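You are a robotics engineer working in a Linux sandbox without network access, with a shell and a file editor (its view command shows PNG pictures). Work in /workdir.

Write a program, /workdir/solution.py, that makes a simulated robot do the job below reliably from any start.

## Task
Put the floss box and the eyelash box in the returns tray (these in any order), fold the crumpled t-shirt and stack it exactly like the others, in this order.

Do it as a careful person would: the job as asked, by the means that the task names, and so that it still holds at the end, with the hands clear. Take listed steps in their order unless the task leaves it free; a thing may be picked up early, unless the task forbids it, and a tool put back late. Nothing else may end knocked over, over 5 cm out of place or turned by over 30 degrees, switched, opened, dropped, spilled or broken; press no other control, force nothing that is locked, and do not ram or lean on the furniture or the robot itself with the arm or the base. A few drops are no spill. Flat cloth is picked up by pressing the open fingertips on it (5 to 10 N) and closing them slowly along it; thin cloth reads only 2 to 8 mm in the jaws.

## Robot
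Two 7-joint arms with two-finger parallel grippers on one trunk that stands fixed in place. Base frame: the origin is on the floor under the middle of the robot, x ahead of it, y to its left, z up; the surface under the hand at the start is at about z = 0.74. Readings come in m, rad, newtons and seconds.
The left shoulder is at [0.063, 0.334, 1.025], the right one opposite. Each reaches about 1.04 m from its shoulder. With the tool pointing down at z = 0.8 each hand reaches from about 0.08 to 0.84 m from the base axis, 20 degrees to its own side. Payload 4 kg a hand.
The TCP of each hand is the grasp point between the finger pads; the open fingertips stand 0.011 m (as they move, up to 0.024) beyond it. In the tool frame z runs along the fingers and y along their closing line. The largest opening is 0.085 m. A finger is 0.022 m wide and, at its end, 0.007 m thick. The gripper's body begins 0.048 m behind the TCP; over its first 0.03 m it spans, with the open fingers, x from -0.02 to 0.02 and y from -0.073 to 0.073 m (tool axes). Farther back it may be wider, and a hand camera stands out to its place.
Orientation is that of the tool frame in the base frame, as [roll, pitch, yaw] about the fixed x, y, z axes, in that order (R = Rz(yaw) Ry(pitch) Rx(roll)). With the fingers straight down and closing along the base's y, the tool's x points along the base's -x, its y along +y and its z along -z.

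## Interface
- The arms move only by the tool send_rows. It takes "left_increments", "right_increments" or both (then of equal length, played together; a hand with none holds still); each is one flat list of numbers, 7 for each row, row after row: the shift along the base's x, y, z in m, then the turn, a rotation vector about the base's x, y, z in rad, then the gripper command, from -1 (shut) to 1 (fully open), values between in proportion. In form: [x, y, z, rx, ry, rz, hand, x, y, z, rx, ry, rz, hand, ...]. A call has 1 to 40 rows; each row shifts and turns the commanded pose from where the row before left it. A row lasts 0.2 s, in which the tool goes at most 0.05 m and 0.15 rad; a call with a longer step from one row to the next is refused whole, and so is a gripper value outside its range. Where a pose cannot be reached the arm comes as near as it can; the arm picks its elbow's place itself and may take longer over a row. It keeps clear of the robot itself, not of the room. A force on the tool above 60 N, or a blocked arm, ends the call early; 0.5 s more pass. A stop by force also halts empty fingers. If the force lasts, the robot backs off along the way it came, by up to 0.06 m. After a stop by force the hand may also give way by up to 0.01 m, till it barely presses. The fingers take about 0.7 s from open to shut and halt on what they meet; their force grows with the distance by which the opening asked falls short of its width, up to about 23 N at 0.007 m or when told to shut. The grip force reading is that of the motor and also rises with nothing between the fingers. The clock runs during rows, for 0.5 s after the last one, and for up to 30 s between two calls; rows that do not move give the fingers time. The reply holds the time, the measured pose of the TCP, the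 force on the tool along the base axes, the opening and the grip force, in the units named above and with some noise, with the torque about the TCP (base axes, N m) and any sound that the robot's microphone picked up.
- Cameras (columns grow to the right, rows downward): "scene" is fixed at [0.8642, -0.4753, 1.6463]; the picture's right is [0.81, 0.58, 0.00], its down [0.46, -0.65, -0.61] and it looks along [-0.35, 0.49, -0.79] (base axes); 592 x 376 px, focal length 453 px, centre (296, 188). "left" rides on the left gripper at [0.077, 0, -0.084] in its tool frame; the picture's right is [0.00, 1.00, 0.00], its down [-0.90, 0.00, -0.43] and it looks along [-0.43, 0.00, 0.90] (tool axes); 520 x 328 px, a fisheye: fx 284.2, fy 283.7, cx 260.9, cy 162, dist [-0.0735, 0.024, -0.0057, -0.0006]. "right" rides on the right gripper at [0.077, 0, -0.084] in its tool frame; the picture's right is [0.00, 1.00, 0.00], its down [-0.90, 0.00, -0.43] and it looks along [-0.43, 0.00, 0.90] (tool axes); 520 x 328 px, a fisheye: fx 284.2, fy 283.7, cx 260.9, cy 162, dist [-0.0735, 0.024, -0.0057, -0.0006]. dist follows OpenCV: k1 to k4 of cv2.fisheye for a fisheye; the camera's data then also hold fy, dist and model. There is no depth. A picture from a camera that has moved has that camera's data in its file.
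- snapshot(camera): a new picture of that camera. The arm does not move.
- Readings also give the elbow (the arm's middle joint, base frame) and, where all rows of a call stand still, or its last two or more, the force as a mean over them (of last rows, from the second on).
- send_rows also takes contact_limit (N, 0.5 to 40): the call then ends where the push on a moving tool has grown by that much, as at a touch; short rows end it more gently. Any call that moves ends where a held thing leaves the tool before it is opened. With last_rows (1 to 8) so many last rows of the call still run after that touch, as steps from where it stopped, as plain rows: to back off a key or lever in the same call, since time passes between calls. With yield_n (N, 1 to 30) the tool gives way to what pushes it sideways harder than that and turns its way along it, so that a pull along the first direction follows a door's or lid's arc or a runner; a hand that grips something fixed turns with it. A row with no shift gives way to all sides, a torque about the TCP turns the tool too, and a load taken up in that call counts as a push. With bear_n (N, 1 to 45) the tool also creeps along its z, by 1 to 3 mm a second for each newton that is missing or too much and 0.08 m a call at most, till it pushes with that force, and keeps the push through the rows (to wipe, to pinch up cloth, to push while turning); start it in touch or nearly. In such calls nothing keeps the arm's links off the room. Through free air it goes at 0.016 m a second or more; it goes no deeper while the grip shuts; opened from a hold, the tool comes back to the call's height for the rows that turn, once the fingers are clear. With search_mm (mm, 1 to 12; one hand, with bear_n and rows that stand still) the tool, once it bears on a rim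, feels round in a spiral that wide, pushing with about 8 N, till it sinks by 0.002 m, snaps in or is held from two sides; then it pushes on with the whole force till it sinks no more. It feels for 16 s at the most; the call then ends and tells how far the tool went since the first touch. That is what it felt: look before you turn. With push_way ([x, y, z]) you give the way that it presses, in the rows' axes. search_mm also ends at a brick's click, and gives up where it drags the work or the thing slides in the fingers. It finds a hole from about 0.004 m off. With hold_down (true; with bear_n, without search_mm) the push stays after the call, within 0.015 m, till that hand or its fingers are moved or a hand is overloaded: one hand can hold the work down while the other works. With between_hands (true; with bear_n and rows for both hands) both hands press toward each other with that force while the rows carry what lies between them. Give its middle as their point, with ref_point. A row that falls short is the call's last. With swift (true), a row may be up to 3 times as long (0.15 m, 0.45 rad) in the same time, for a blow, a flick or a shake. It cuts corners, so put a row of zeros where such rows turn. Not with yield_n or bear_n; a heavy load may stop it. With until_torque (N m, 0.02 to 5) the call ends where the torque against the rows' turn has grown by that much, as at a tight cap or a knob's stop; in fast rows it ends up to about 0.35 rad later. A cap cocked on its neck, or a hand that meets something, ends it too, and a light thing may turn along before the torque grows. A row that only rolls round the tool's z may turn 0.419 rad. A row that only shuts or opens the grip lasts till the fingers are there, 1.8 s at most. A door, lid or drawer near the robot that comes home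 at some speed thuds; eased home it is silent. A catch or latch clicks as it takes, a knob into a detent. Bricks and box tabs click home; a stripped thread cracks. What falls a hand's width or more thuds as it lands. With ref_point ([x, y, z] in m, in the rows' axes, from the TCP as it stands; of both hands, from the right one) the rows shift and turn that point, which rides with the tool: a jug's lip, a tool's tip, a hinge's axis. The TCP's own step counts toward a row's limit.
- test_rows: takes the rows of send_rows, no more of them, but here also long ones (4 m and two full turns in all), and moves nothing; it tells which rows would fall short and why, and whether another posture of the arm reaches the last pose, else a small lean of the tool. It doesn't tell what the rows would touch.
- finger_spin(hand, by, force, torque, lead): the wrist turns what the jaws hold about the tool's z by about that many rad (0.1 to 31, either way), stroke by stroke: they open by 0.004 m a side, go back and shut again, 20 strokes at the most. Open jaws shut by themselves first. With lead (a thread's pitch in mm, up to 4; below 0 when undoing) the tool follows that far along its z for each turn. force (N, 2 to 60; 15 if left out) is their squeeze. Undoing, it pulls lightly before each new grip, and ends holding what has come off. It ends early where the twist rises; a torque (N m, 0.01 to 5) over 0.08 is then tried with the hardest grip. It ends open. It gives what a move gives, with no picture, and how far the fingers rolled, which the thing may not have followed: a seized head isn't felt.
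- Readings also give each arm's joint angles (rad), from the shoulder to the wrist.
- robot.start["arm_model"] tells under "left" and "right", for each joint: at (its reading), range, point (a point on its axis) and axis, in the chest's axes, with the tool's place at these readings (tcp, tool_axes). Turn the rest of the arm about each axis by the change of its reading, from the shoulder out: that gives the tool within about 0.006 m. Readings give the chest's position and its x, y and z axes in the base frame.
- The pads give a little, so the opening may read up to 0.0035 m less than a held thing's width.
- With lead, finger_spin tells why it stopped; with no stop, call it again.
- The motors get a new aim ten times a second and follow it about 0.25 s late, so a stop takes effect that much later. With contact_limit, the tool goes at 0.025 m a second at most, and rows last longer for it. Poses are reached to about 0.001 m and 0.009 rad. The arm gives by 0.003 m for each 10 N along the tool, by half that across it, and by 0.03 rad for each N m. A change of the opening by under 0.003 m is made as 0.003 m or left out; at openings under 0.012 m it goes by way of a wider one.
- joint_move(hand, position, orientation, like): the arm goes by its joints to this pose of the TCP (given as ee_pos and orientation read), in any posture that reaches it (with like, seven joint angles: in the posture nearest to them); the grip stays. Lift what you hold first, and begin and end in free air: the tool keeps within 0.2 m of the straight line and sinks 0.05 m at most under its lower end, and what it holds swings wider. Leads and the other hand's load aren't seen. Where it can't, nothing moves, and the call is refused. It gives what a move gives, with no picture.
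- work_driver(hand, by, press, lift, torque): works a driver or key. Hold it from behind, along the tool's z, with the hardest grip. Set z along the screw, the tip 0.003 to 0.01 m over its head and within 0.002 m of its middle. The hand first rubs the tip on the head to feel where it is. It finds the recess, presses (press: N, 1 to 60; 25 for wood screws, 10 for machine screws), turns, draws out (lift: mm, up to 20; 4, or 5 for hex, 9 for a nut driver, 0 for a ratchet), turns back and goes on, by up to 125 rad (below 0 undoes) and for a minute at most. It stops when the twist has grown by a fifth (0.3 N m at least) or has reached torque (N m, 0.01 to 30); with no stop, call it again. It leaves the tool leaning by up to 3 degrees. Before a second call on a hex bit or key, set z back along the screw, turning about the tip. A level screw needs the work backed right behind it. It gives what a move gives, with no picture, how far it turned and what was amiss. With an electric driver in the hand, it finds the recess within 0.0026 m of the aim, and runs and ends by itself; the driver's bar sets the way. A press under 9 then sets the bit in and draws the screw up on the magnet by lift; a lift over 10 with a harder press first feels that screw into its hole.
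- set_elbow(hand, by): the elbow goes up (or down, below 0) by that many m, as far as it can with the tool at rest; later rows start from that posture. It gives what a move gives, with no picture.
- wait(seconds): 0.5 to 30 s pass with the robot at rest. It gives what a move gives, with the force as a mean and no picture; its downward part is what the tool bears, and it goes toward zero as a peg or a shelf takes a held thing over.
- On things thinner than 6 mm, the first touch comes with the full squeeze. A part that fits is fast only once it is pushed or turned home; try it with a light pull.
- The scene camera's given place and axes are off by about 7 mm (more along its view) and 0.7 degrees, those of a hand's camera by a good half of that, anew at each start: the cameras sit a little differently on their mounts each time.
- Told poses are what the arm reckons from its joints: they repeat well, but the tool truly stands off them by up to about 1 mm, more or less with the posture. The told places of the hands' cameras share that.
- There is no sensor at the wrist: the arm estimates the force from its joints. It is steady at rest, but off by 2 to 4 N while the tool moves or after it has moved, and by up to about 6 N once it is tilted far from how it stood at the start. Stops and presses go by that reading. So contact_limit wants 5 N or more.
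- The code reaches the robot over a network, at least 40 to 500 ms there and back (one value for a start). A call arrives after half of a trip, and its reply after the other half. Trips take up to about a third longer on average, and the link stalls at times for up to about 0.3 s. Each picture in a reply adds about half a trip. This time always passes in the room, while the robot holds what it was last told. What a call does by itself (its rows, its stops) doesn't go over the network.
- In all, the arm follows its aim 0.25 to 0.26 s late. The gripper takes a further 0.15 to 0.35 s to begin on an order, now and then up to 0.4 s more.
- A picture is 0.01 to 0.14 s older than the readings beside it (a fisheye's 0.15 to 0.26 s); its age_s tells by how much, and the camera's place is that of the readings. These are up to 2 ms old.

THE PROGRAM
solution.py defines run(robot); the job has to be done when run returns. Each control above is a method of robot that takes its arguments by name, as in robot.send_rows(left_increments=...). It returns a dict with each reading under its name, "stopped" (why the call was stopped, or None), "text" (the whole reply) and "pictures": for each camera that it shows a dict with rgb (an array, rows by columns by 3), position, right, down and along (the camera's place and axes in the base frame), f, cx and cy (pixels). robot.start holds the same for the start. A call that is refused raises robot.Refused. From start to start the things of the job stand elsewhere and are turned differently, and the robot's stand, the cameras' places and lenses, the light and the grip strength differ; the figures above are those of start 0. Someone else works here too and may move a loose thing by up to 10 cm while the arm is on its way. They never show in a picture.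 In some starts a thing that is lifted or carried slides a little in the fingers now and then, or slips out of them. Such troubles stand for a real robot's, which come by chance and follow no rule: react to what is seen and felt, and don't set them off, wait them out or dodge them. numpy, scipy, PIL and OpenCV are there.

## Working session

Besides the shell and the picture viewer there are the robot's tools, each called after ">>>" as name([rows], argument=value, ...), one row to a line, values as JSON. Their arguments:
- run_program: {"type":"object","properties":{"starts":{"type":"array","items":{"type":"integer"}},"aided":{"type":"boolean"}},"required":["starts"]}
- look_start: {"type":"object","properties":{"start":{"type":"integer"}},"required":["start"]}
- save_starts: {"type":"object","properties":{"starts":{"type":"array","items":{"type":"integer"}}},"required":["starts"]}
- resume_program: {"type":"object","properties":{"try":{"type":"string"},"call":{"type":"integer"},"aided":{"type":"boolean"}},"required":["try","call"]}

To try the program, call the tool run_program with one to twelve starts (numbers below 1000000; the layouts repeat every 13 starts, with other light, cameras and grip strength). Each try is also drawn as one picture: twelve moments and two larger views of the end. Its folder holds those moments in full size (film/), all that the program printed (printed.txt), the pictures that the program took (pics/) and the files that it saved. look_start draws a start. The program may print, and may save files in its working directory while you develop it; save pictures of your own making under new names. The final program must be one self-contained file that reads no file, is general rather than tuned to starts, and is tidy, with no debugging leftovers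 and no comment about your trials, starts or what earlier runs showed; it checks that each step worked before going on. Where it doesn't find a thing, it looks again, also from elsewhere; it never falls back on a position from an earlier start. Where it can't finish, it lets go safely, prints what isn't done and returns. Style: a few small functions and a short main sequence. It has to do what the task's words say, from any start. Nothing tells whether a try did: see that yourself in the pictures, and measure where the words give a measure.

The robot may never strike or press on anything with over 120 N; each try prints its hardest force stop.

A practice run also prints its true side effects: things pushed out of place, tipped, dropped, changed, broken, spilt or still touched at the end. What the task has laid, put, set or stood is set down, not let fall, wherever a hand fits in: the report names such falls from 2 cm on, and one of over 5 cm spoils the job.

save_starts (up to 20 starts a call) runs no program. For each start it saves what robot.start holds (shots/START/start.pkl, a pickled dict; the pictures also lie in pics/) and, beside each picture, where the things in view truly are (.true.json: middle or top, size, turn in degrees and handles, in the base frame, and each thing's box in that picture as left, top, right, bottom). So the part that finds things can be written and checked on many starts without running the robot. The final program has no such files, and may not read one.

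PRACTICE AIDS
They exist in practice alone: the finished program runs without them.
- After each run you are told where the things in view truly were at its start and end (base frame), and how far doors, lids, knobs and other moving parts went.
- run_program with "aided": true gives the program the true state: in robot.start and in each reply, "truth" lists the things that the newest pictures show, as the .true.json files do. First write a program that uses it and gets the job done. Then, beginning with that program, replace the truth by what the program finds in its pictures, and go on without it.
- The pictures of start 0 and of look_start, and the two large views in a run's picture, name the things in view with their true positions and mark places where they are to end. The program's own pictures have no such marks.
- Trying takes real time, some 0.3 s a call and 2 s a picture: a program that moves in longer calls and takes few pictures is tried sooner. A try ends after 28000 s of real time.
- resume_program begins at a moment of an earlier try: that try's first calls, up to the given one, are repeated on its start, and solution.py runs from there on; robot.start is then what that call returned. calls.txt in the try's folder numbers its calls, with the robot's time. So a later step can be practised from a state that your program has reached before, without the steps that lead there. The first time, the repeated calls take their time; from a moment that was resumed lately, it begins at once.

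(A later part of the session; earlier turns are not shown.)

```bash
cd /workdir; sed -n 330,700p dev/prog.py
```

```text
    def from_both_sides(self, x, y):
        if len(self.good) < 2:
            return [self.from_above((x, y + side * 0.1)) for side in SIDE.values()]
        self.aim({hand: (x, y + side * 0.14) for hand, side in SIDE.items()})
        return [self.view(hand) for hand in SIDE]


def pinkness(c):
    return c[..., 3] * ((c[..., 0] + c[..., 2]) / 2 - c[..., 1]) / np.sqrt(c[..., :3].mean(-1) + 0.05)


def cloth(c):
    """About 1 on the shirts and 0 on the table."""
    pink = pinkness(c)
    return pink / np.percentile(np.append(pink[pink > 0.17], 0.3), 60)


def teal(c):
    return share((c[..., 1] - c[..., 0]) / (c[..., 1] + 0.1), 0.05, 0.2)


def orange(c):
    return share((np.minimum(c[..., 0] - 0.1, c[..., 1]) - c[..., 2]) / (c[..., 1] + 0.1), 0.05, 0.22)


def grey(c):
    return share(pinkness(c), 0.03, 0.08) * share(pinkness(c), 0.22, 0.17) * share(c[..., 1], 1.05, 0.95)


def glare(c):
    """A glossy lid that the light has turned white."""
    tint = np.hypot(c[..., 0] - c[..., 1], c[..., 2] - c[..., 1]) / (c[..., 1] + 0.1)
    return share(tint, 0.05, 0.11) * share(c[..., 1], 0.95, 1.05) * share(pinkness(c), 0.25, 0.2)


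FLOSS = Block("floss box", teal, (0.08, 0.045, 0.024))
EYELASH = Block("eyelash box", orange, (0.085, 0.05, 0.02))
TRAY = Block("returns tray", grey, (0.19, 0.13, 0.04))


def fit_block(views, block, allowed, glossy=False):
    """How well the block's outline fits at its best allowed place (up to 1), and that place."""
    def evidence(view):
        levels = [view.flat(TABLE + z) for z in (0.004, block.size[2])]
        return np.min([np.maximum(block.colour(c), glossy * glare(c)) for c in levels], 0)

    seen = np.nan_to_num(np.fmax.reduce([evidence(view) for view in views]), nan=0.5).astype(np.float32)
    half = int(0.7 * block.size[0] / RES) + 5
    cells = RES * np.stack(np.mgrid[-half:half + 1, -half:half + 1], -1)

    def fit_at(yaw):
        gap = Frame((0, 0), yaw, block.size).gap(cells)
        inside = share(gap, RES / 2, -RES / 2) * (gap > -0.016)
        outside = share(gap, -RES / 2, RES / 2) * (gap < 0.008)
        fit = allowed * cv2.filter2D(seen, -1, inside / inside.sum() - outside / outside.sum())
        return fit.max(), yaw, np.unravel_index(fit.argmax(), fit.shape)

    rough = max(map(fit_at, range(0, 180, 10)))[1]
    fit, yaw, cell = max(map(fit_at, range(rough - 6, rough + 7)))
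    note("fit", block.name, round(fit, 2), GRID[cell].round(3), wrap(yaw, 180))
    return fit, Frame(GRID[cell], wrap(yaw, 180), block.size)


def merged(views, score, z):
    """A score over GRID, taken mostly from the view that looks most steeply down on each place."""
    total, weights = 0, 1e-9
    for view in views:
        value = score(view.flat(z))
        weight = np.isfinite(value) / (0.1 + distance(GRID, view.position[:2])) ** 4
        total, weights = total + weight * np.nan_to_num(value), weights + weight
    return total / weights


def outlines(mask):
    """The outlines of a mask's larger patches, as points on the table, the largest first."""
    kernel = np.ones((3, 3), np.uint8)
    mask = cv2.morphologyEx(cv2.morphologyEx(mask.astype(np.uint8), cv2.MORPH_CLOSE, kernel), cv2.MORPH_OPEN, kernel)
    found = [ORIGIN + RES * c[:, 0, ::-1] for c in cv2.findContours(mask, cv2.RETR_EXTERNAL, cv2.CHAIN_APPROX_NONE)[0]]
    return sorted((outline for outline in found if area(outline) > 0.015), key=area, reverse=True)


def table_edge(views):
    """The x of the table's near edge."""
    light = merged(views, lambda c: c[..., 1], TABLE)[:90, abs(GRID[0, :, 1]) < 0.25]
    return GRID[np.argmax(np.median(light, 1) > 0.7), 0, 0]


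def find_pile(eyes, near=None):
    """The top of the pile, heading toward its collar; its size is length, width and height."""
    if near is None:
        found = outlines(merged(eyes.first, cloth, TABLE + 0.05) > 0.55)
        near = rectangle(max(found, key=lambda o: area(o) / np.prod(rectangle(o).size))).origin if found else (0.8, -0.3)
    for by in ((0, 0), (-0.04, 0.05), (0, -0.08)):
        spot = np.add(near, by)
        beside, above = eyes.from_above(spot * (1, 0.5) - (0.04, 0)), eyes.from_above(spot)
        middle = distance(GRID, near) < 0.09
        heights = np.arange(TABLE + 0.01, TABLE + 0.14, 0.003)
        top = min(heights, key=lambda z: np.nanmean(abs(cloth(above.flat(z)) - cloth(beside.flat(z)))[middle]))
        for outline in outlines(cloth(above.flat(top - 0.004)) > 0.55):
            pile = rectangle(outline)
            if distance(pile.origin, near) < 0.13 and area(outline) > 0.85 * np.prod(pile.size):
                along = pile.local(outline)[:, 0]
                ends = [np.median(end * along[end * along > 0.35 * pile.size[0]]) for end in (1, -1)]
                note("pile", pile.origin.round(3), round(pile.yaw, 1), pile.size.round(3), round(top, 3), np.round(ends, 3))
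                return Frame(pile.origin, pile.yaw + 180 * (ends[0] > ends[1]), (*pile.size, top + 0.003 - TABLE))
    raise Trouble("the pile is not to be seen")


class Table:
    """Where things were last seen, and the lane between tray and pile in which the shirt is folded."""

    def __init__(self, eyes):
        self.eyes, self.places = eyes, {}
        self.edge = table_edge([view for view in eyes.first if view.axes[2, 2] < -0.97])
        for block in (TRAY, FLOSS, EYELASH):
            if not self.spot(block, eyes.first, least=0.4):
                self.find(block)
        self.pile = find_pile(eyes)
        self.middle = self.lane(HALF_SHIRT * (-1, 1))
        note("table", self.edge, self.edge + 0.004, self.middle)

    def spot(self, block, views, nearby=False, least=0.55):
        """Notes where the views show a block, if they do; nearby keeps to its last place."""
        allowed = (GRID[..., 0] > self.edge) & (abs(GRID[..., 1]) < 0.56)
        if nearby:
            allowed &= distance(GRID, self.places[block].origin) < 0.125
        for other in set(self.places) - {block, TRAY} if block is not TRAY else ():
            allowed &= self.places[other].gap(GRID) > 0.005
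        fit, place = fit_block(views, block, allowed, glossy=nearby and block is not TRAY)
        if fit > least:
            self.places[block] = place
        return fit > least

    def find(self, block):
        """Looks for a block round its last place, and then all over the table."""
        round_it = [self.places[block].origin + by for by in ((-0.06, 0), (-0.1, 0.12), (-0.1, -0.12), (0.08, 0)) if block in self.places]
        all_over = [(x, y) for x in (0.56, 0.78) for y in (0.35, 0.1, -0.1, -0.35)]
        for spots, nearby in ((round_it, True), (all_over, False)):
            if any(self.spot(block, [self.eyes.from_above(spot)], nearby) for spot in spots):
                return
        raise Trouble(f"the {block.name} is not to be seen")

    def lane(self, half):
        """The y at which a shape, given by its left half from the table's edge on, has the most room."""
        half = np.vstack([np.linspace(a, b, 10) for a, b in zip(half, half[1:])])
        shape = np.vstack([half, half * (1, -1)])
        return max(np.arange(-0.15, 0.15, 0.005), key=lambda y: min(self.room(shape + (self.edge, y)).min(), 0.045) - 0.2 * abs(y))

    def room(self, points):
        """How far points lie from both tray and pile."""
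        return np.minimum(self.places[TRAY].gap(points), self.pile.gap(points))

    def height(self, spot):
        """The height of what stands under a hand at that spot."""
        return TABLE + max(thing.size[2] * (thing.gap(spot) < 0.055) for thing in (self.places[TRAY], self.pile))

    def shirt(self, z=TABLE + 0.006):
        """The outline of the loose shirt."""
        for x, by in ((0.69, 0), (0.62, 0.05), (0.76, -0.05)):
            views = self.eyes.from_both_sides(x, self.middle + by)
            found = outlines((merged(views, cloth, z) > 0.55) & (self.pile.gap(GRID) > 0.008))
            if found:
                note("outline", views, found[0])
                self.shirt_centre = found[0].mean(0)
                return found[0]
        raise Trouble("the shirt is not to be seen")


# ---------------------------------------------------------------- the boxes

def box_grasp(place, lean, opening):
    grasp = tips_at([*place.origin, TABLE + 0.003], tool(wrap(place.yaw + 50, 180) - 50, lean), place.size[1])
    return grasp._replace(opening=opening)


def pick_box(arms, table, box):
    """Grips a box with the left hand, or with the right where only that reaches; returns the hand."""
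    hand, lean = ("left", 20) if in_reach("left", shifted(box_grasp(table.places[box], 20, OPEN), 0.08 * UP)) else ("right", 0)
    for _ in range(3):
        place, aside = table.places[box], {OTHER[hand]: resting(OTHER[hand])}
        above, hover = ({hand: within_reach(hand, shifted(box_grasp(place, lean, OPEN), z * UP)), **aside} for z in (0.18, 0.08))
        arms.go(above, hover, hover)
        if hand in table.eyes.good and not table.spot(box, [table.eyes.view(hand)], nearby=True, least=0.4):
            raise Trouble(f"the {box.name} has gone from under the hand")
        now = table.places[box]
        if distance(now.origin, place.origin) < 0.015 and abs(wrap(now.yaw - place.yaw, 180)) < 10:
            break
    grasp = box_grasp(now, lean, box.size[1] + 0.026)
    arms.go({hand: shifted(grasp, 0.03 * UP)})
    if arms.go({hand: grasp}, contact_limit=10):
        raise Trouble(f"the fingers did not get round the {box.name}")
    arms.grip([hand], box.size[1] - 0.0035)
    check_box(arms, hand, box)
    return hand


def check_box(arms, hand, box):
    note("box", arms.width(hand), arms.state[hand + "_finger_force"])
    if not -0.002 < arms.width(hand) - box.size[1] < 0.004:
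        raise Trouble(f"the {box.name} is not in the fingers")


def set_box(arms, table, hand, box, place, floor):
    """Carries the held box low over the table and sets it down on a floor."""
    lean = np.degrees(np.arccos(-arms.pose(hand).turn.as_matrix()[2, 2].clip(-1, 1)))
    down = tips_at([*place.origin, floor + 0.003], tool(place.yaw, lean), box.size[1])._replace(opening=arms.opening[hand])
    arms.go({hand: shifted(arms.pose(hand), 0.053 * UP)}, {hand: shifted(down, (TABLE + 0.053 - floor) * UP)})
    check_box(arms, hand, box)
    table.places[box] = place
    arms.go({hand: down}, contact_limit=10)
    if arms.pose(hand).position[2] > down.position[2] + 0.015:
        raise Trouble(f"something is in the way under the {box.name}")
    arms.grip([hand], box.size[1] + 0.01)
    arms.rise([hand], 0.06)
    arms.rise([hand], 0.1)


def hand_over_place(table, box):
    """A free place near the edge that both hands reach."""
    shirt = max(outlines((merged(table.eyes.first, cloth, TABLE) > 0.55) & (table.pile.gap(GRID) > 0.05)), key=area)
    spots = [np.array([table.edge + x, y]) for x in (0.065, 0.09) for y in np.arange(-0.3, -0.1, 0.01)]
    room = lambda spot: min(distance(shirt, spot).min(), table.room(spot), 0.075) + 0.05 * spot[1]
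    return Frame(max((spot for spot in spots if cv2.pointPolygonTest(shirt.astype(np.float32), tuple(spot), False) < 0), key=room), -55, box.size)


def return_box(arms, table, box, along, yaw):
    """Puts a box in the tray, so far along it and so turned."""
    for _ in range(8):
        table.find(TRAY)
        table.find(box)
        tray = table.places[TRAY]
        if tray.gap(table.places[box].origin) < -0.02:
            return
        with attempt(arms):
            hand = pick_box(arms, table, box)
            if hand == "left":
                set_box(arms, table, hand, box, Frame(tray.at(along, 0), wrap(tray.yaw + yaw + 5, 180) - 5, box.size), TABLE + 0.004)
            else:
                set_box(arms, table, hand, box, hand_over_place(table, box), TABLE)
    raise Trouble(f"the {box.name} did not get into the tray")


# ---------------------------------------------------------------- the shirt

def pinch(arms, table, grasps, opening, z=TABLE - 0.0005):
    """Presses the open fingertips on the cloth and shuts them; grasps go from hand to (spot, turn)."""
    empty = list(grasps)
    for inward in (0, 0.006, 0.012):
        down = {}
        for hand in empty:
            spot, turn = grasps[hand]
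            down[hand] = tips_at([*spot + inward * heading(bearing(table.shirt_centre - spot)), z - inward / 10], turn, opening)
        arms.go({hand: shifted(pose, 0.06 * UP) for hand, pose in down.items()})
        arms.go(down, down, speed=0.1)
        arms.grip(empty, 0)
        empty = [hand for hand in empty if arms.width(hand) < 0.0008]
        if not empty:
            break
        note("missed", empty)
        arms.rise(empty, 0.03)
    check_hold(arms, grasps)


def check_hold(arms, hands):
    note("snap")
    note("hold", {hand: (arms.width(hand), arms.state[hand + "_ft_force"], arms.state[hand + "_finger_force"]) for hand in hands})
    if min(arms.width(hand) for hand in hands) < 0.0008:
        raise Trouble("the cloth is not in the fingers")


def release(arms, hands, opening):
    arms.grip(hands, opening)
    arms.rise(hands, 0.07)


def hang(arms, table, middle, half_spans, way_up, way_down):
    """Lifts the pinched shirt, draws it taut from one half span toward another and lays it down.

    A point of a way gives the distance from the table's edge, the height and the hands' lean.
    """
    def abreast(half_span, out, z, lean):
        spots = {hand: np.array([table.edge + out, middle + side * half_span]) for hand, side in SIDE.items()}
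        return {hand: tips_at([*spot, max(z, table.height(spot) + 0.006)], tool(0, lean)) for hand, spot in spots.items()}

    half_span, widest = min(half_spans), half_spans[1]
    arms.go(*(abreast(half_span, *point) for point in way_up), speed=0.2)
    if arms.go(abreast(widest, *way_up[-1]), contact_limit=8):
        widest = distance(*(arms.pose(hand).position for hand in SIDE)) / 2 - 0.004
    note("hang", half_spans, widest)
    check_hold(arms, SIDE)
    arms.go(*(abreast(widest, *point) for point in way_down), speed=P["drag"] if way_up[-1][0] < 0 else 0.2)
    release(arms, SIDE, 0.03)


def tips_of(table, outline):
    """A tip of the shirt for each hand: its ends if it lies stretched out, or else the two handiest corners."""
    hull = cv2.convexHull(outline[table.room(outline) > 0.025].astype(np.float32))[:, 0].astype(float)
    if area(outline) > 0.07 or np.ptp(outline[:, 1]) > 0.44:
        return hull[hull[:, 1].argmax()], hull[hull[:, 1].argmin()]
    corners = max(combinations(hull, 3), key=lambda three: distance(three, np.roll(three, 1, 0)).sum())
    return min(permutations(corners, 2), key=lambda two: distance(two, [shoulder(hand)[:2] for hand in SIDE]).sum())


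def tip_grasp(table, hand, outline, tip, ahead):
    """The spot and turn for pinching a tip, as square to it as reach and the things beside it allow."""
    inward = bearing(outline[distance(outline, tip) < 0.05].mean(0) - tip)
    wish = ahead + np.clip(wrap(inward - ahead), -55, 55)

    def cost(choice):
        inset, twist, lean = choice
        pose = tips_at([*tip + inset * heading(inward), TABLE], tool(wish + twist, lean), 0.06)
        cramped = max(0, 0.008 - table.room(pose.position + pose.turn.apply(FINGERS)).min())
        return not in_reach(hand, shifted(pose, 0.06 * UP)), 300 * cramped + 30 * inset + abs(twist) / 60 + lean / 45

    inset, twist, lean = min(product((0.012, 0.024, 0.036), range(-90, 91, 10), (0, 12, 25, 45)), key=cost)
    note("tip", hand, inset, round(wish), twist, lean)
    return tip + inset * heading(inward), tool(wish + twist, lean)


def hang_by_tips(arms, table, outline):
    """Lifts a crumpled shirt by two tips, lets it down past the table's edge and draws it onto the table."""
    tips = tips_of(table, outline)
    ahead = np.clip(wrap(bearing(tips[0] - tips[1]) - 98), -40, 40)
    grasps = {hand: tip_grasp(table, hand, outline, tip, ahead) for hand, tip in zip(SIDE, tips)}
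    note("tips", np.round(tips, 3).tolist(), ahead, {hand: (g[0].round(3), g[1].as_euler("xyz", True).round()) for hand, g in grasps.items()})
    pinch(arms, table, grasps, 0.06, TABLE)
    hang(arms, table, table.lane(np.array([(0, HALF_WIDTH), (0.25, HALF_WIDTH)])), (min(distance(*tips) / 2, 0.17), 0.22),
         [(0.15, 0.93, 10), (0.1, 1.13, 20), (-0.05, 1.13, 20)],
         [(-0.05, P["dip"], 20), (0.14, 0.84, 25), (0.275, 0.83, 35), (0.3, 0.75, 35)])


def near_end(outline):
    """The frame at the middle of the shirt's near end, heading into the shirt, with its width as size."""
    corners = [outline[np.argmin(outline @ heading(-side * 40))] for side in SIDE.values()]
    rough = Frame(np.mean(corners, 0), bearing(corners[0] - corners[1]) - 90)
    body = rectangle(outline[rough.local(outline)[:, 0] < 0.14])
    end = Frame(body.origin, rough.yaw + wrap(body.yaw - rough.yaw, 90))
    s, t = end.local(outline).T
    sides = [np.median(t[(abs(s) < 0.05) & (side * t > 0)]) for side in SIDE.values()]
    return Frame(end.at(np.median(s[(s < 0) & (abs(t) < 0.06)]), np.mean(sides)), end.yaw, sides[0] - sides[1])


def hem_corners(outline, hem):
    """The left and right corners of the near end, in its frame."""
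    local = hem.local(outline)
    return np.array([local[np.argmax(local @ (-1, side))] for side in SIDE.values()])


def hem_shows(outline):
    hem = near_end(outline)
    corners = hem_corners(outline, hem)
    note("hem", hem.origin.round(3), round(hem.yaw, 1), round(hem.size, 3), corners.round(3).tolist(), round(hem.local(outline)[:, 0].max(), 3), round(area(outline), 4))
    return area(outline) > 0.068 and -0.035 < hem.size / 2 - HALF_WIDTH < 0.02 and abs(corners[:, 1]).min() > 0.095


def hang_by_hem(arms, table, outline):
    """Lifts the shirt by its hem and lays it down again collar first, toward the robot."""
    hem = near_end(outline)
    corners = hem_corners(outline, hem)
    grasps = {hand: (hem.at(s + 0.011, t - SIDE[hand] * 0.01), tool(hem.yaw, 25)) for hand, (s, t) in zip(SIDE, corners)}
    pinch(arms, table, grasps, 0.035)
    half_span = distance(*corners) / 2 - 0.012
    hang(arms, table, table.middle + corners[:, 1].mean(), (half_span, min(half_span + 0.02, HALF_WIDTH - 0.015)),
         [(0.175, 0.96, 35), (0.305, 1.22, 60), (0.465, 1.22, 80)],
         [(0.47, 1.19, 80), (0.435, 1.14, 72), (0.205, 0.9, 45), (0.065, 0.77, 28), (0.017, 0.747, 25)])


def spread_shirt(arms, table):
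    """Gets the shirt's body to lie flat with its hem at the robot; returns its outline."""
    for count in range(8):
        outline = table.shirt()
```

```bash
cd /workdir; sed -n '700,$p' dev/prog.py; cat dev/harness.py; cat solution.py
```

```text
        outline = table.shirt()
        hem = near_end(outline)
        with attempt(arms):
            if not hem_shows(outline):
                hang_by_tips(arms, table, outline)
            elif distance(collar_of(outline, hem), hem.origin) < LENGTH - 0.04 or (hem.size < 2 * HALF_WIDTH - 0.025 and count < 3):
                hang_by_hem(arms, table, outline)
            else:
                return outline
    raise Trouble("the shirt does not lie flat")


def collar_of(outline, hem):
    """The middle of the line through the collar's two points."""
    s, t = hem.local(outline).T
    across = np.arange(-0.076, 0.077, 0.004)
    shape = np.interp(abs(across), *COLLAR)

    def misfit(middle):
        top = np.array([np.max(s[abs(t - middle - by) < 0.003], initial=0) for by in across]) - shape
        line = np.polyfit(across, top, 1)
        return np.std(top - np.polyval(line, across)), line[1], middle

    best = min(map(misfit, np.arange(-0.08, 0.08, 0.002)))
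    note("collar", np.round(best, 4), np.round([np.max(s[abs(t - best[2] - by) < 0.003], initial=0) for by in np.arange(-0.1, 0.101, 0.01)], 3))
    return hem.at(*best[1:])


def fold_side(arms, table, hem, collar, side):
    """Pinches both ends of a fold line, lifts it till the side hangs free, and lays the side under the body."""
    shirt = Frame(hem, bearing(collar - hem))
    far = "left" if collar[1] > 0 else "right"
    half = table.pile.size[1] / 2
    holds = {far: (distance(hem, collar) - 0.04, half - P["lines"][1], 0.004, tool(shirt.yaw - SIDE[far] * 10, 48)),
             OTHER[far]: (0.014, half - P["lines"][0], -0.004, tool(shirt.yaw + SIDE[far] * 5, 25))}

    def holding(inward, z):
        return {hand: tips_at(shirt.at(s + taut, side * (t - inward), TABLE + z), turn) for hand, (s, t, taut, turn) in holds.items()}

    arms.go({hand: pose._replace(opening=0.035) for hand, pose in holding(0, 0.17).items()})
    pinch(arms, table, {hand: (shirt.at(s, side * t), turn) for hand, (s, t, _, turn) in holds.items()}, 0.035)
    arms.go(holding(P["swing"], 0.18), speed=0.15)
    check_hold(arms, SIDE)
    arms.go(holding(0.065, 0.07), holding(0.003, 0.008), speed=0.12)
    release(arms, SIDE, 0.025)
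    arms.go({far: Pose(shirt.at(0.27, SIDE[far] * 0.2, 0.98), arms.pose(far).turn, 0.025)})


def edge_of(outline, shirt, side, s):
    """How far the cloth reaches to one side at that place along the shirt."""
    local = shirt.local(outline)
    return np.max(side * local[abs(local[:, 0] - s) < 0.004, 1], initial=0)


def fold_sides(arms, table, outline):
    """Folds the flat shirt to a strip as wide as the pile; returns the strip."""
    hem = near_end(outline)
    middle = hem.origin
    for side in (-1, 1):
        for _ in range(3):
            with attempt(arms):
                fold_side(arms, table, middle, collar_of(outline, hem), side)
            outline = table.shirt(TABLE + 0.008)
            moved, hem = hem, near_end(outline)
            note("fold", side, hem.origin.round(3), round(hem.yaw, 1), round(hem.size, 3))
            if hem.size < moved.size - 0.04:
                break
        else:
            raise Trouble("a side of the shirt did not fold")
        middle = hem.at(0, hem.size / 2 - HALF_WIDTH)
    strip = rectangle(outline)
    note("strip", strip.origin.round(3), round(strip.yaw, 1), strip.size.round(3), [np.round([edge_of(outline, strip, side, d) for d in np.linspace(-0.19, 0.16, 6)], 3) for side in (1, -1)])
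    return strip


def fold_in_half(arms, table, strip):
    """Pinches the strip and its folded sides at half length, lifts it and lays the lower half under the chest."""
    crease = Frame(strip.at(strip.size[0] / 2 - table.pile.size[0] + P["short"], 0), strip.yaw)
    place = Frame((table.edge + 0.085, crease.origin[1]), 0)

    def holding(frame, s, z, roll):
        return {hand: tips_at(frame.at(s, side * P["t2"], TABLE + z), rolled(tool(frame.yaw - side * 90, P["lean2"]), frame, roll))
                for hand, side in SIDE.items()}

    pinch(arms, table, {hand: (crease.at(0, side * P["t2"]), tool(crease.yaw - side * 90, P["lean2"])) for hand, side in SIDE.items()}, P["o2"])
    arms.go(holding(crease, 0.02, 0.08, 15), holding(place, 0.22, 0.235, 45), speed=0.15)
    check_hold(arms, SIDE)
    arms.go(holding(place, 0.16, 0.16, 40), holding(place, 0, 0.015, 25), speed=0.15)
    release(arms, SIDE, 0.03)
    packet = packet_of(table.shirt(TABLE + 0.02), place.yaw)
    if abs(packet.size - table.pile.size[:2]).max() > 0.06:
        raise Trouble("the folded shirt is not of the pile's size")
    return packet


def rolled(turn, frame, angle):
    """The tool rolled so that its fingers point further along the frame."""
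    return turned(turn, [*-frame.axes[1], 0], angle)


def packet_of(outline, yaw):
    """The frame in the middle of a folded shirt that heads roughly toward yaw."""
    rough = Frame(rectangle(outline).origin, yaw)
    along = np.linspace(-0.08, 0.06, 8)
    left, right = (np.array([edge_of(outline, rough, side, s) for s in along]) for side in SIDE.values())
    slope, offset = np.polyfit(along, (left - right) / 2, 1)
    packet = Frame(rough.at(0, offset), yaw + np.degrees(slope))
    s, t = packet.local(outline).T
    near, far = np.median(s[(s < 0) & (abs(t) < 0.05)]), s.max()
    packet = Frame(packet.at((near + far) / 2, 0), packet.yaw, np.array([far - near, np.ptp(t)]) + RES)
    note("packet", packet.origin.round(3), round(packet.yaw, 1), packet.size.round(3), round(area(outline) / np.prod(packet.size), 3), (left + right).round(3))
    return packet


def stack(arms, table, packet):
    """Lifts the folded shirt by the middle of its fold and lays it on the pile, collar first."""
    pile = table.pile = find_pile(table.eyes, table.pile.origin)
    hand = "left" if pile.origin[1] > 0 else "right"
    side, top = SIDE[hand], TABLE + pile.size[2]
    s, over, roll = P["back3"] - packet.size[0] / 2, P["over"], P["roll"]

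    def holding(frame, s, z, roll):
        return {hand: tips_at(frame.at(s, 0, z), rolled(tool(frame.yaw - side * 90), frame, roll))}

    arms.go({hand: holding(packet, s, 0.88, 25)[hand]._replace(opening=P["o3"]), OTHER[hand]: resting(OTHER[hand], packet.origin[1])})
    pinch(arms, table, {hand: (packet.at(s, 0), tool(packet.yaw - side * 90))}, P["o3"])
    arms.go(holding(packet, s + 0.03, 0.84, 30), holding(packet, 0.05, 0.98, 50), speed=0.15)
    check_hold(arms, [hand])
    arms.go(holding(packet, 0.07, top + 0.26, 60), holding(pile, 0.11 + over, top + 0.26, roll[0]), speed=0.15)
    arms.robot.wait(seconds=P["settle"])
    arms.go(holding(pile, 0.11 + over, top + 0.21 - over / 2, roll[0]), holding(pile, 0.02 + over / 2, top + 0.12 - over / 2, roll[1]),
            holding(pile, P["back3"] + P["land"] - pile.size[0] / 2, top + 0.012, roll[2]), speed=0.12)
    check_hold(arms, [hand])
    loose = {hand: shifted(arms.pose(hand), 0.008 * UP)._replace(opening=0.03)}
    arms.go(loose, loose, speed=0.02)
    arms.shift([hand], [*-0.04 * pile.axes[0], 0.07])


def smooth(arms, pile):
    """Pats the new top of the pile flat with the backs of the open fingers."""
    hand = "left" if pile.origin[1] > 0 else "right"
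    for s in (-0.09, -0.04, 0.01, 0.06):
        down = tips_at(pile.at(s, 0, TABLE + pile.size[2] + P["pat"]), tool(pile.yaw, 55), 0.06)
        arms.go({hand: shifted(down, 0.06 * UP)}, {hand: down}, {hand: down}, {hand: shifted(down, 0.06 * UP)}, speed=0.15)


def check_pile(table):
    """Compares the pile with what it was before the shirt came."""
    before = table.pile
    found = outlines(cloth(table.eyes.from_above(before.origin).flat(TABLE + before.size[2] + 0.02)) > 0.55)
    note("done", table)
    if not any(before.gap(outline).max() < 0.025 and area(outline) > 0.75 * np.prod(before.size[:2]) for outline in found):
        raise Trouble("the shirt does not lie square on the pile")


def fold_and_stack(arms, table):
    for _ in range(3):
        with attempt(arms):
            strip = fold_sides(arms, table, spread_shirt(arms, table))
            stack(arms, table, fold_in_half(arms, table, strip))
            break
    else:
        raise Trouble("the shirt did not get onto the pile")
    smooth(arms, table.pile)
    check_pile(table)


def run(robot):
    arms = Arms(robot)
    to_do = ["eyelash box into the tray", "floss box into the tray", "t-shirt folded and stacked"]
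    try:
        arms.unfold()
        table = Table(Eyes(arms))
        return_box(arms, table, EYELASH, -0.04, -90)
        to_do.pop(0)
        return_box(arms, table, FLOSS, 0.039, 0)
        to_do.pop(0)
        fold_and_stack(arms, table)
    except (Trouble, robot.Refused) as trouble:
        print(f"Not done: {', '.join(to_do)} ({trouble})")
        let_go(arms)
"""dev wrapper: logs notes, replies and truth to log.txt, saves top views"""
import os,re,time,json,traceback,numpy as np,cv2
def start_no(): return int(re.search(r'start(\d+)',os.getcwd()).group(1))
class Spy:
    def __init__(s,robot,prog):
        s.r=robot; s.prog=prog; s.start=robot.start; s.Refused=robot.Refused; s.clock=0; s.n=0; s.f=open('log.txt','w'); s.truth={}; s.sides=[]; s.k=0; s.t0=time.time()
        prog.note=s.note; s.snaps=getattr(prog,'SNAPS',False)
    def w(s,*a): print(f'[{s.n} {s.clock:.0f}s]',*a,file=s.f,flush=True)
    def note(s,*a):
        if not isinstance(a[0],str): a=('-',*a)
        if a[0]=='outline':
            p=s.prog; z=a[3] if len(a)>3 else 0.748
            im=np.ascontiguousarray(np.clip(np.dstack([p.merged(a[1],lambda c:c[...,k],z) for k in (2,1,0)])*160,0,255).astype(np.uint8))
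            cv2.imwrite(f'top{s.k:02d}.png',im[::-1,::-1]); np.save(f'top{s.k:02d}.npy',a[2])
            t=s.truth.get('pink t-shirt')
            s.w(f'top{s.k:02d}',*([ 'own',np.round(t['own_corners'],3).tolist(),'neck',t['neck'],'open',t['lies_open'],'TOP',t['top_z']] if t else [])); s.k+=1
        elif a[0]=='done': s.table=a[1]
        elif a[0]=='side':
            s.sides=s.sides+[i[20:270,135:385,::-1] for i in a[1:]]; cv2.imwrite('side.png',np.hstack(s.sides))
        elif a[0]=='snap':
            if s.snaps: s.snapshot(camera='scene'); s.w('snap',*a[1:])
        else: s.w(*[re.sub(r'np\.float\d+\(([^)]*)\)',r'\1',str(x)) for x in a])
    def __getattr__(s,name):
        def call(**kw):
            s.n+=1
            try: r=getattr(s.r,name)(**kw)
            except s.r.Refused as e: s.w('REFUSED',name,e); raise
            s.clock=r.get('clock',s.clock)
            for t in r.get('truth',[]): s.truth[t['name']]=t
            odd=[l for l in r['text'].split('\n') if not re.match(r'((left|right)_(ee_pos|orientation|ft_force|ft_torque|grip_width|finger_force|joint angles|elbow)|clock|chest|left joints|right joints|stops so far)',l)]
            if name not in('snapshot','test_rows') and (r['stopped'] or odd): s.w('!',name,r['stopped'],odd)
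            return r
        return call
def go(robot,prog,entry=None):
    spy=Spy(robot,prog); spy.w('P',getattr(prog,'P',None))
    try: (entry or prog.run)(spy)
    except Exception: spy.w(traceback.format_exc()); print('CRASH',traceback.format_exc()[-300:])
    try:
        if hasattr(spy,'table'): inspect(prog,spy.table)
    except Exception: spy.w(traceback.format_exc())
    spy.w('end real',round(time.time()-spy.t0),spy.truth.get('pink t-shirt'))
def inspect(p,table):
    pile=table.pile; arms=table.eyes.arms; top=p.TABLE+pile.size[2]
    view=table.eyes.view('right' if 'right' in table.eyes.good else 'left')
    outline=p.outlines(p.cloth(view.flat(top+0.02))>0.55)[0]
    p.note("outline",[view],outline,top+0.02)
    p.note("stacked",pile.local(outline).min(0).round(3),pile.local(outline).max(0).round(3))
    pose={"right":p.Pose(np.array([*(pile.origin-0.17*p.heading(5)),top+0.06]),p.tool(5,75),p.OPEN)}
    arms.go(pose,pose)
    p.note("side",view.picture["rgb"],table.eyes.picture("right")["rgb"])
    arms.shift(["right"],0.1*p.UP)
def restore(robot,prog,run,**over):
    """Arms and Table as they were in an earlier try"""
    import glob,pickle
    from lib import loadpic
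    arms=prog.Arms(robot); arms.state.update(robot.wait(seconds=0.5))
    for h in prog.SIDE: w=arms.width(h); arms.opening[h]=0 if w<0.012 else min(w,0.085)
    eyes=object.__new__(prog.Eyes); eyes.arms=arms; eyes.good=list(prog.SIDE)
    pics={h:[loadpic(f) for f in sorted(glob.glob(f'/workdir/runs/{run}/pics/*_{h}.png'))[:4]] for h in prog.SIDE}
    eyes.mount={h:prog.mount_error(pics[h]) for h in pics}; eyes.first=[prog.View(p,eyes.mount[h]) for h in pics for p in pics[h]]
    t=object.__new__(prog.Table); t.eyes=eyes; log=open(f'/workdir/runs/{run}/log.txt').read()
    num=lambda l:[float(x) for x in re.findall(r'-?\d+\.?\d*(?:e-?\d+)?',l)]
    t.edge,t.hem,t.middle=num(re.search(r'\] table (.*)',log).group(1))[:3]
    p=num(re.search(r'\] pile (.*)',log).group(1)); t.pile=prog.Frame(p[:2],p[2],(p[3],p[4],p[5]-0.737))
    p=num(re.findall(r'fit returns tray (.*)',log)[-1]); t.places={prog.TRAY:prog.Frame(p[1:3],p[3],prog.TRAY.size)}
    return arms,t
import sys; sys.path.insert(0,'/workdir/dev')
import prog, harness
prog.SNAPS=True
S=[14,27,31,33,36,37,38,41,43,60,260,269]
k=S.index(harness.start_no())
A=[dict(lines=(0.004,0.02)),dict(lines=(0.004,0.025),swing=0.145),dict(lines=(0.008,0.019))]
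prog.P.update(A[k%3])
def run(robot):
    harness.go(robot,prog)
```

```bash
cd /workdir; cat dev/lib.py | head -40; ls runs | tail -15; grep -v snap runs/036_start27/log.txt | cut -c1-260 | head -70; ls runs/036_start27/pics | head -80
```

```text
import numpy as np, cv2, time, json
from scipy.spatial.transform import Rotation as Rot, Slerp
HANDS=('left','right')
TABLE=0.74
def unit(v):
    v=np.asarray(v,float); return v/np.linalg.norm(v)
def heading(deg): return np.array([np.cos(np.radians(deg)),np.sin(np.radians(deg)),0.])
def tool(yaw=0.,lean=0.,toward=None):
    """camera side toward yaw; fingers lean by `lean` degrees toward heading `toward`"""
    R=Rot.from_euler('z',yaw,degrees=True)*Rot.from_matrix(np.diag([1.,-1,-1]))
    t=heading(yaw if toward is None else toward)
    return Rot.from_rotvec(np.radians(lean)*np.cross([0,0,-1.],t))*R
def grip_cmd(w): return float(np.clip(w/0.085*2-1,-1,1))
class Bot:
    def __init__(s,robot,grip=None):
        s.robot=robot; s.r=dict(robot.start)
        if "left_ee_pos" not in s.r: s.r=dict(robot.wait(seconds=0.5))
        s.g=grip or {h:(1. if s.r[h+'_grip_width']>0.08 else -1. if s.r[h+'_grip_width']<0.03 else grip_cmd(s.r[h+'_grip_width'])) for h in HANDS}
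        s.t0=time.time()
    def pos(s,h): return np.array(s.r[h+'_ee_pos'])
    def rot(s,h): return Rot.from_euler('xyz',s.r[h+'_orientation'])
    def width(s,h): return s.r[h+'_grip_width']
    def force(s,h): return np.array(s.r[h+'_ft_force'])
    def take(s,r):
        s.r={**{k:v for k,v in s.r.items() if k.startswith(('left_','right_'))},**r}
        odd=[l for l in r['text'].split('\n') if not l.startswith(('left_','right_','clock','chest','left joints','right joints'))]
        if r['stopped'] or odd: print('   !',r['stopped'],odd)
        if 'out of reach' in r['text']: raise RuntimeError('short')
        return r
    def log(s,tag):
        print(f"[{s.r['clock']:.1f}s real {time.time()-s.t0:.0f}] {tag}:",*[f"{h[0]} p{s.pos(h).round(3).tolist()} w{s.width(h):.4f} F{s.force(h).tolist()} ff{s.r[h+'_finger_force']}" for h in HANDS],flush=True)
    def joints(s):
        print('   q',*[s.r[h+'_joint angles'] for h in HANDS])
    def path(s,ways,speed=0.2,turn=0.6,**kw):
        """ways: list of {hand:(pos,rot[,grip])}, optional key 'n' or 'v'"""
        hs=[h for h in HANDS if any(h in w for w in ways)]
        cur={h:(s.pos(h),s.rot(h)) for h in hs}; rows={h:[] for h in hs}
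        for w in ways:
            nxt={}; n=w.get('n',1); g0=dict(s.g)
            for h in hs:
035_start49
035_start50
035_start51
036_start14
036_start260
036_start269
036_start27
036_start31
036_start33
036_start36
036_start37
036_start38
036_start41
036_start43
036_start60
[0 0s] P {'lines': (0.004, 0.025), 'swing': 0.145, 'settle': 2, 'short': -0.014, 't2': 0.035, 'lean2': 40, 'o2': 0.06, 'back3': 0.016, 'o3': 0.05, 'over': 0.04, 'roll': (70, 55, 35), 'pat': 0.012, 'land': 0.008, 'dip': 0.97, 'drag': 0.2}
[11 20s] fit returns tray 0.84 [0.754 0.328] 15.0
[11 20s] fit floss box 0.65 [0.56  0.288] 83.0
[11 20s] fit eyelash box 0.52 [ 0.606 -0.236] 83.0
[15 28s] pile [ 0.82  -0.353] -15.8 [0.221 0.183] 0.801 [0.1   0.107]
[15 28s] table 0.496 0.5 0.010000000000000148
[17 31s] fit returns tray 0.8 [0.752 0.328] 15.0
[19 34s] fit eyelash box 0.8 [ 0.608 -0.24 ] 82.0
[21 38s] fit eyelash box 0.89 [ 0.608 -0.24 ] 83.0
[24 44s] ! send_rows None ['left_mean force: [0.75, 0.5, -0.62]', 'right_mean force: [1.23, 1.02, 1.57]']
[24 44s] box 0.0495 8.9
[25 46s] box 0.0495 9.2
[27 50s] ! send_rows None ['left_mean force: [0.6, 0.29, -0.56]', 'right_mean force: [0.67, 1.41, 1.06]']
[31 54s] fit returns tray 0.81 [0.754 0.328] 15.0
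[33 57s] fit eyelash box 0.78 [ 0.56  -0.108] -56.0
[35 61s] fit eyelash box 0.8 [ 0.558 -0.106] -56.0
[38 66s] ! send_rows None ['left_mean force: [-1.35, 1.88, 1.16]', 'right_mean force: [1.58, 2.23, -0.29]']
[38 66s] box 0.0495 9.3
[39 69s] box 0.0495 9.6
[41 73s] ! send_rows None ['left_mean force: [-3.73, 0.88, 1.73]', 'right_mean force: [1.1, 1.79, -0.49]']
[45 78s] fit returns tray 0.86 [0.754 0.328] 15.0
[47 80s] fit eyelash box 0.82 [0.716 0.314] -75.0
[49 81s] fit returns tray 0.85 [0.754 0.328] 15.0
[51 83s] fit floss box 0.86 [0.558 0.29 ] 83.0
[53 88s] fit floss box 0.87 [0.56  0.292] 83.0
[56 93s] ! send_rows None ['left_mean force: [-2.54, 0.05, 0.17]', 'right_mean force: [1.94, 2.59, -0.13]']
[56 93s] box 0.0421 0.0
[57 94s] ! send_rows None ['left_mean force: [-2.54, 0.04, 0.2]', 'right_mean force: [1.94, 2.6, -0.13]']
[59 96s] ! send_rows None ['left_mean force: [-1.28, 0.78, 1.63]', 'right_mean force: [1.68, 1.82, 0.15]']
[60 97s] ! send_rows None ['left_mean force: [-1.28, 0.79, 1.63]', 'right_mean force: [1.68, 1.82, 0.16]']
[62 100s] fit returns tray 0.85 [0.754 0.328] 15.0
[64 102s] fit floss box 0.83 [0.576 0.352] 73.0
[66 107s] fit floss box 0.78 [0.578 0.356] 73.0
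[69 112s] ! send_rows None ['left_mean force: [-2.07, 1.75, 0.9]', 'right_mean force: [1.15, 2.41, -0.19]']
[69 112s] box 0.0449 11.5
[70 116s] box 0.0449 10.9
[72 120s] ! send_rows None ['left_mean force: [0.33, 1.75, 0.34]', 'right_mean force: [1.4, 2.88, -0.12]']
[76 124s] fit returns tray 0.76 [0.754 0.328] 15.0
[78 125s] fit floss box 0.85 [0.794 0.34 ] 15.0
[81 128s] top00 own [[0.813, 0.156, 0.763], [0.667, 0.007, 0.771], [0.78, -0.206, 0.741], [0.568, 0.048, 0.753]] neck [0.769, 0.047, 0.742] open 0.42 TOP 0.788
[81 128s] hem [ 0.678 -0.064] 24.4 0.228 [[-0.053, 0.159], [0.019, -0.171]] 0.267 0.0596
[81 128s] tip left 0.012 -7 0 0
[81 128s] tip right 0.012 86 -10 12
[81 128s] tips [[0.562, 0.052], [0.776, -0.212]] 31.02844031189605 {'left': (array([0.574, 0.051]), array([180.,   0.,  -7.])), 'right': (array([ 0.772, -0.201]), array([180., -12.,  76.]))}
[84 138s] ! send_rows None ['left_mean force: [-0.84, 3.52, 10.38]', 'right_mean force: [-1.16, 0.54, 7.65]']
[85 138s] hold {'left': (0.0031, [-0.6, 3.8, 11.4], 6.5), 'right': (0.0043, [-1.4, 0.5, 8.3], 6.7)}
[87 146s] hang (0.16992058368622057, 0.22) 0.22
[88 146s] hold {'left': (0.0027, [0.6, 0.4, 0.0], 5.8), 'right': (0.0043, [1.7, 2.6, -0.3], 6.8)}
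[90 151s] ! send_rows None ['left_mean force: [0.99, 0.14, 0.4]', 'right_mean force: [1.86, 2.53, 0.24]']
[94 155s] top01 own [[0.568, 0.166, 0.742], [0.572, -0.163, 0.746], [0.834, -0.239, 0.748], [0.835, 0.226, 0.753]] neck [0.767, -0.002, 0.746] open 0.72 TOP 0.768
[94 155s] hem [0.593 0.045] 0.7 0.16 [[-0.024, 0.119], [-0.02, -0.211]] 0.286 0.0769
[94 155s] tip left 0.012 -60 0 25
[94 155s] tip right 0.036 50 -90 45
[94 155s] tips [[0.836, 0.24], [0.858, -0.24]] -5.375785252743242 {'left': (array([0.838, 0.228]), array([180., -25., -60.])), 'right': (array([ 0.841, -0.208]), array([180., -45., -40.]))}
[97 162s] ! send_rows None ['left_mean force: [-5.21, 0.71, 3.1]', 'right_mean force: [2.74, 3.58, 6.44]']
[98 162s] hold {'left': (0.0023, [-5.9, 0.4, 4.3], 31.7), 'right': (0.0047, [3.3, 3.3, 6.8], 31.9)}
[100 169s] hang (0.17, 0.22) 0.22
[101 169s] hold {'left': (0.0023, [-1.2, -1.5, 0.6], 31.5), 'right': (0.0047, [2.3, 3.7, -0.1], 31.8)}
[103 175s] ! send_rows None ['left_mean force: [-0.17, 2.0, -0.11]', 'right_mean force: [2.45, 2.62, -0.19]']
[107 178s] top02 own [[0.524, 0.128, 0.742], [0.531, -0.198, 0.751], [0.793, -0.248, 0.776], [0.805, 0.207, 0.753]] neck [0.733, -0.025, 0.746] open 0.73 TOP 0.785
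[107 178s] hem [ 0.529 -0.037] 0.8 0.331 [[-0.001, 0.163], [-0.002, -0.163]] 0.313 0.1073
[107 178s] collar [ 0.0044  0.3172 -0.014 ] [0.305 0.305 0.305 0.306 0.306 0.308 0.308 0.306 0.306 0.306 0.307 0.307
 0.307 0.307 0.309 0.309 0.31  0.31  0.31  0.31  0.31 ]
[110 184s] ! send_rows None ['left_mean force: [0.19, 1.61, 6.46]', 'right_mean force: [1.92, 2.95, 4.65]']
[111 184s] hold {'left': (0.0027, [0.5, 1.3, 6.6], 31.2), 'right': (0.002, [2.1, 3.0, 4.7], 32.1)}
[113 190s] hang (0.15101226947687102, 0.14500000000000002) 0.14500000000000002
[114 190s] hold {'left': (0.0027, [2.9, 0.7, 4.0], 31.4), 'right': (0.002, [2.7, 3.0, -0.6], 31.8)}
[116 196s] ! send_rows None ['left_mean force: [1.43, 2.88, 0.57]', 'right_mean force: [1.58, 1.87, -0.62]']
[120 200s] top03 own [[0.499, 0.168, 0.746], [0.501, -0.141, 0.753], [0.805, -0.157, 0.741], [0.809, 0.177, 0.741]] neck [0.927, 0.011, 0.742] open 0.92 TOP 0.769
[120 200s] hem [0.502 0.01 ] 0.8 0.322 [[-0.006, 0.156], [-0.006, -0.152]] 0.437 0.1406
000_left.json
000_left.png
000_right.json
000_right.png
000_scene.json
000_scene.png
006_left.json
006_left.png
007_right.json
007_right.png
009_left.json
009_left.png
010_right.json
010_right.png
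012_left.json
012_left.png
013_right.json
013_right.png
016_right.json
016_right.png
018_right.json
018_right.png
021_left.json
021_left.png
023_right.json
023_right.png
026_right.json
026_right.png
039_left.json
039_left.png
041_right.json
041_right.png
044_left.json
044_left.png
057_left.json
057_left.png
059_left.json
059_left.png
061_left.json
061_left.png
064_left.json
064_left.png
066_left.json
066_left.png
077_left.json
077_left.png
080_left.json
080_left.png
082_left.json
082_left.png
095_left.json
095_left.png
097_left.json
097_left.png
099_left.json
099_left.png
100_right.json
100_right.png
106_scene.json
106_scene.png
110_scene.json
110_scene.png
116_left.json
116_left.png
117_right.json
117_right.png
121_scene.json
121_scene.png
124_scene.json
124_scene.png
129_left.json
129_left.png
130_right.json
130_right.png
135_scene.json
135_scene.png
138_scene.json
138_scene.png
143_left.json
143_left.png
```

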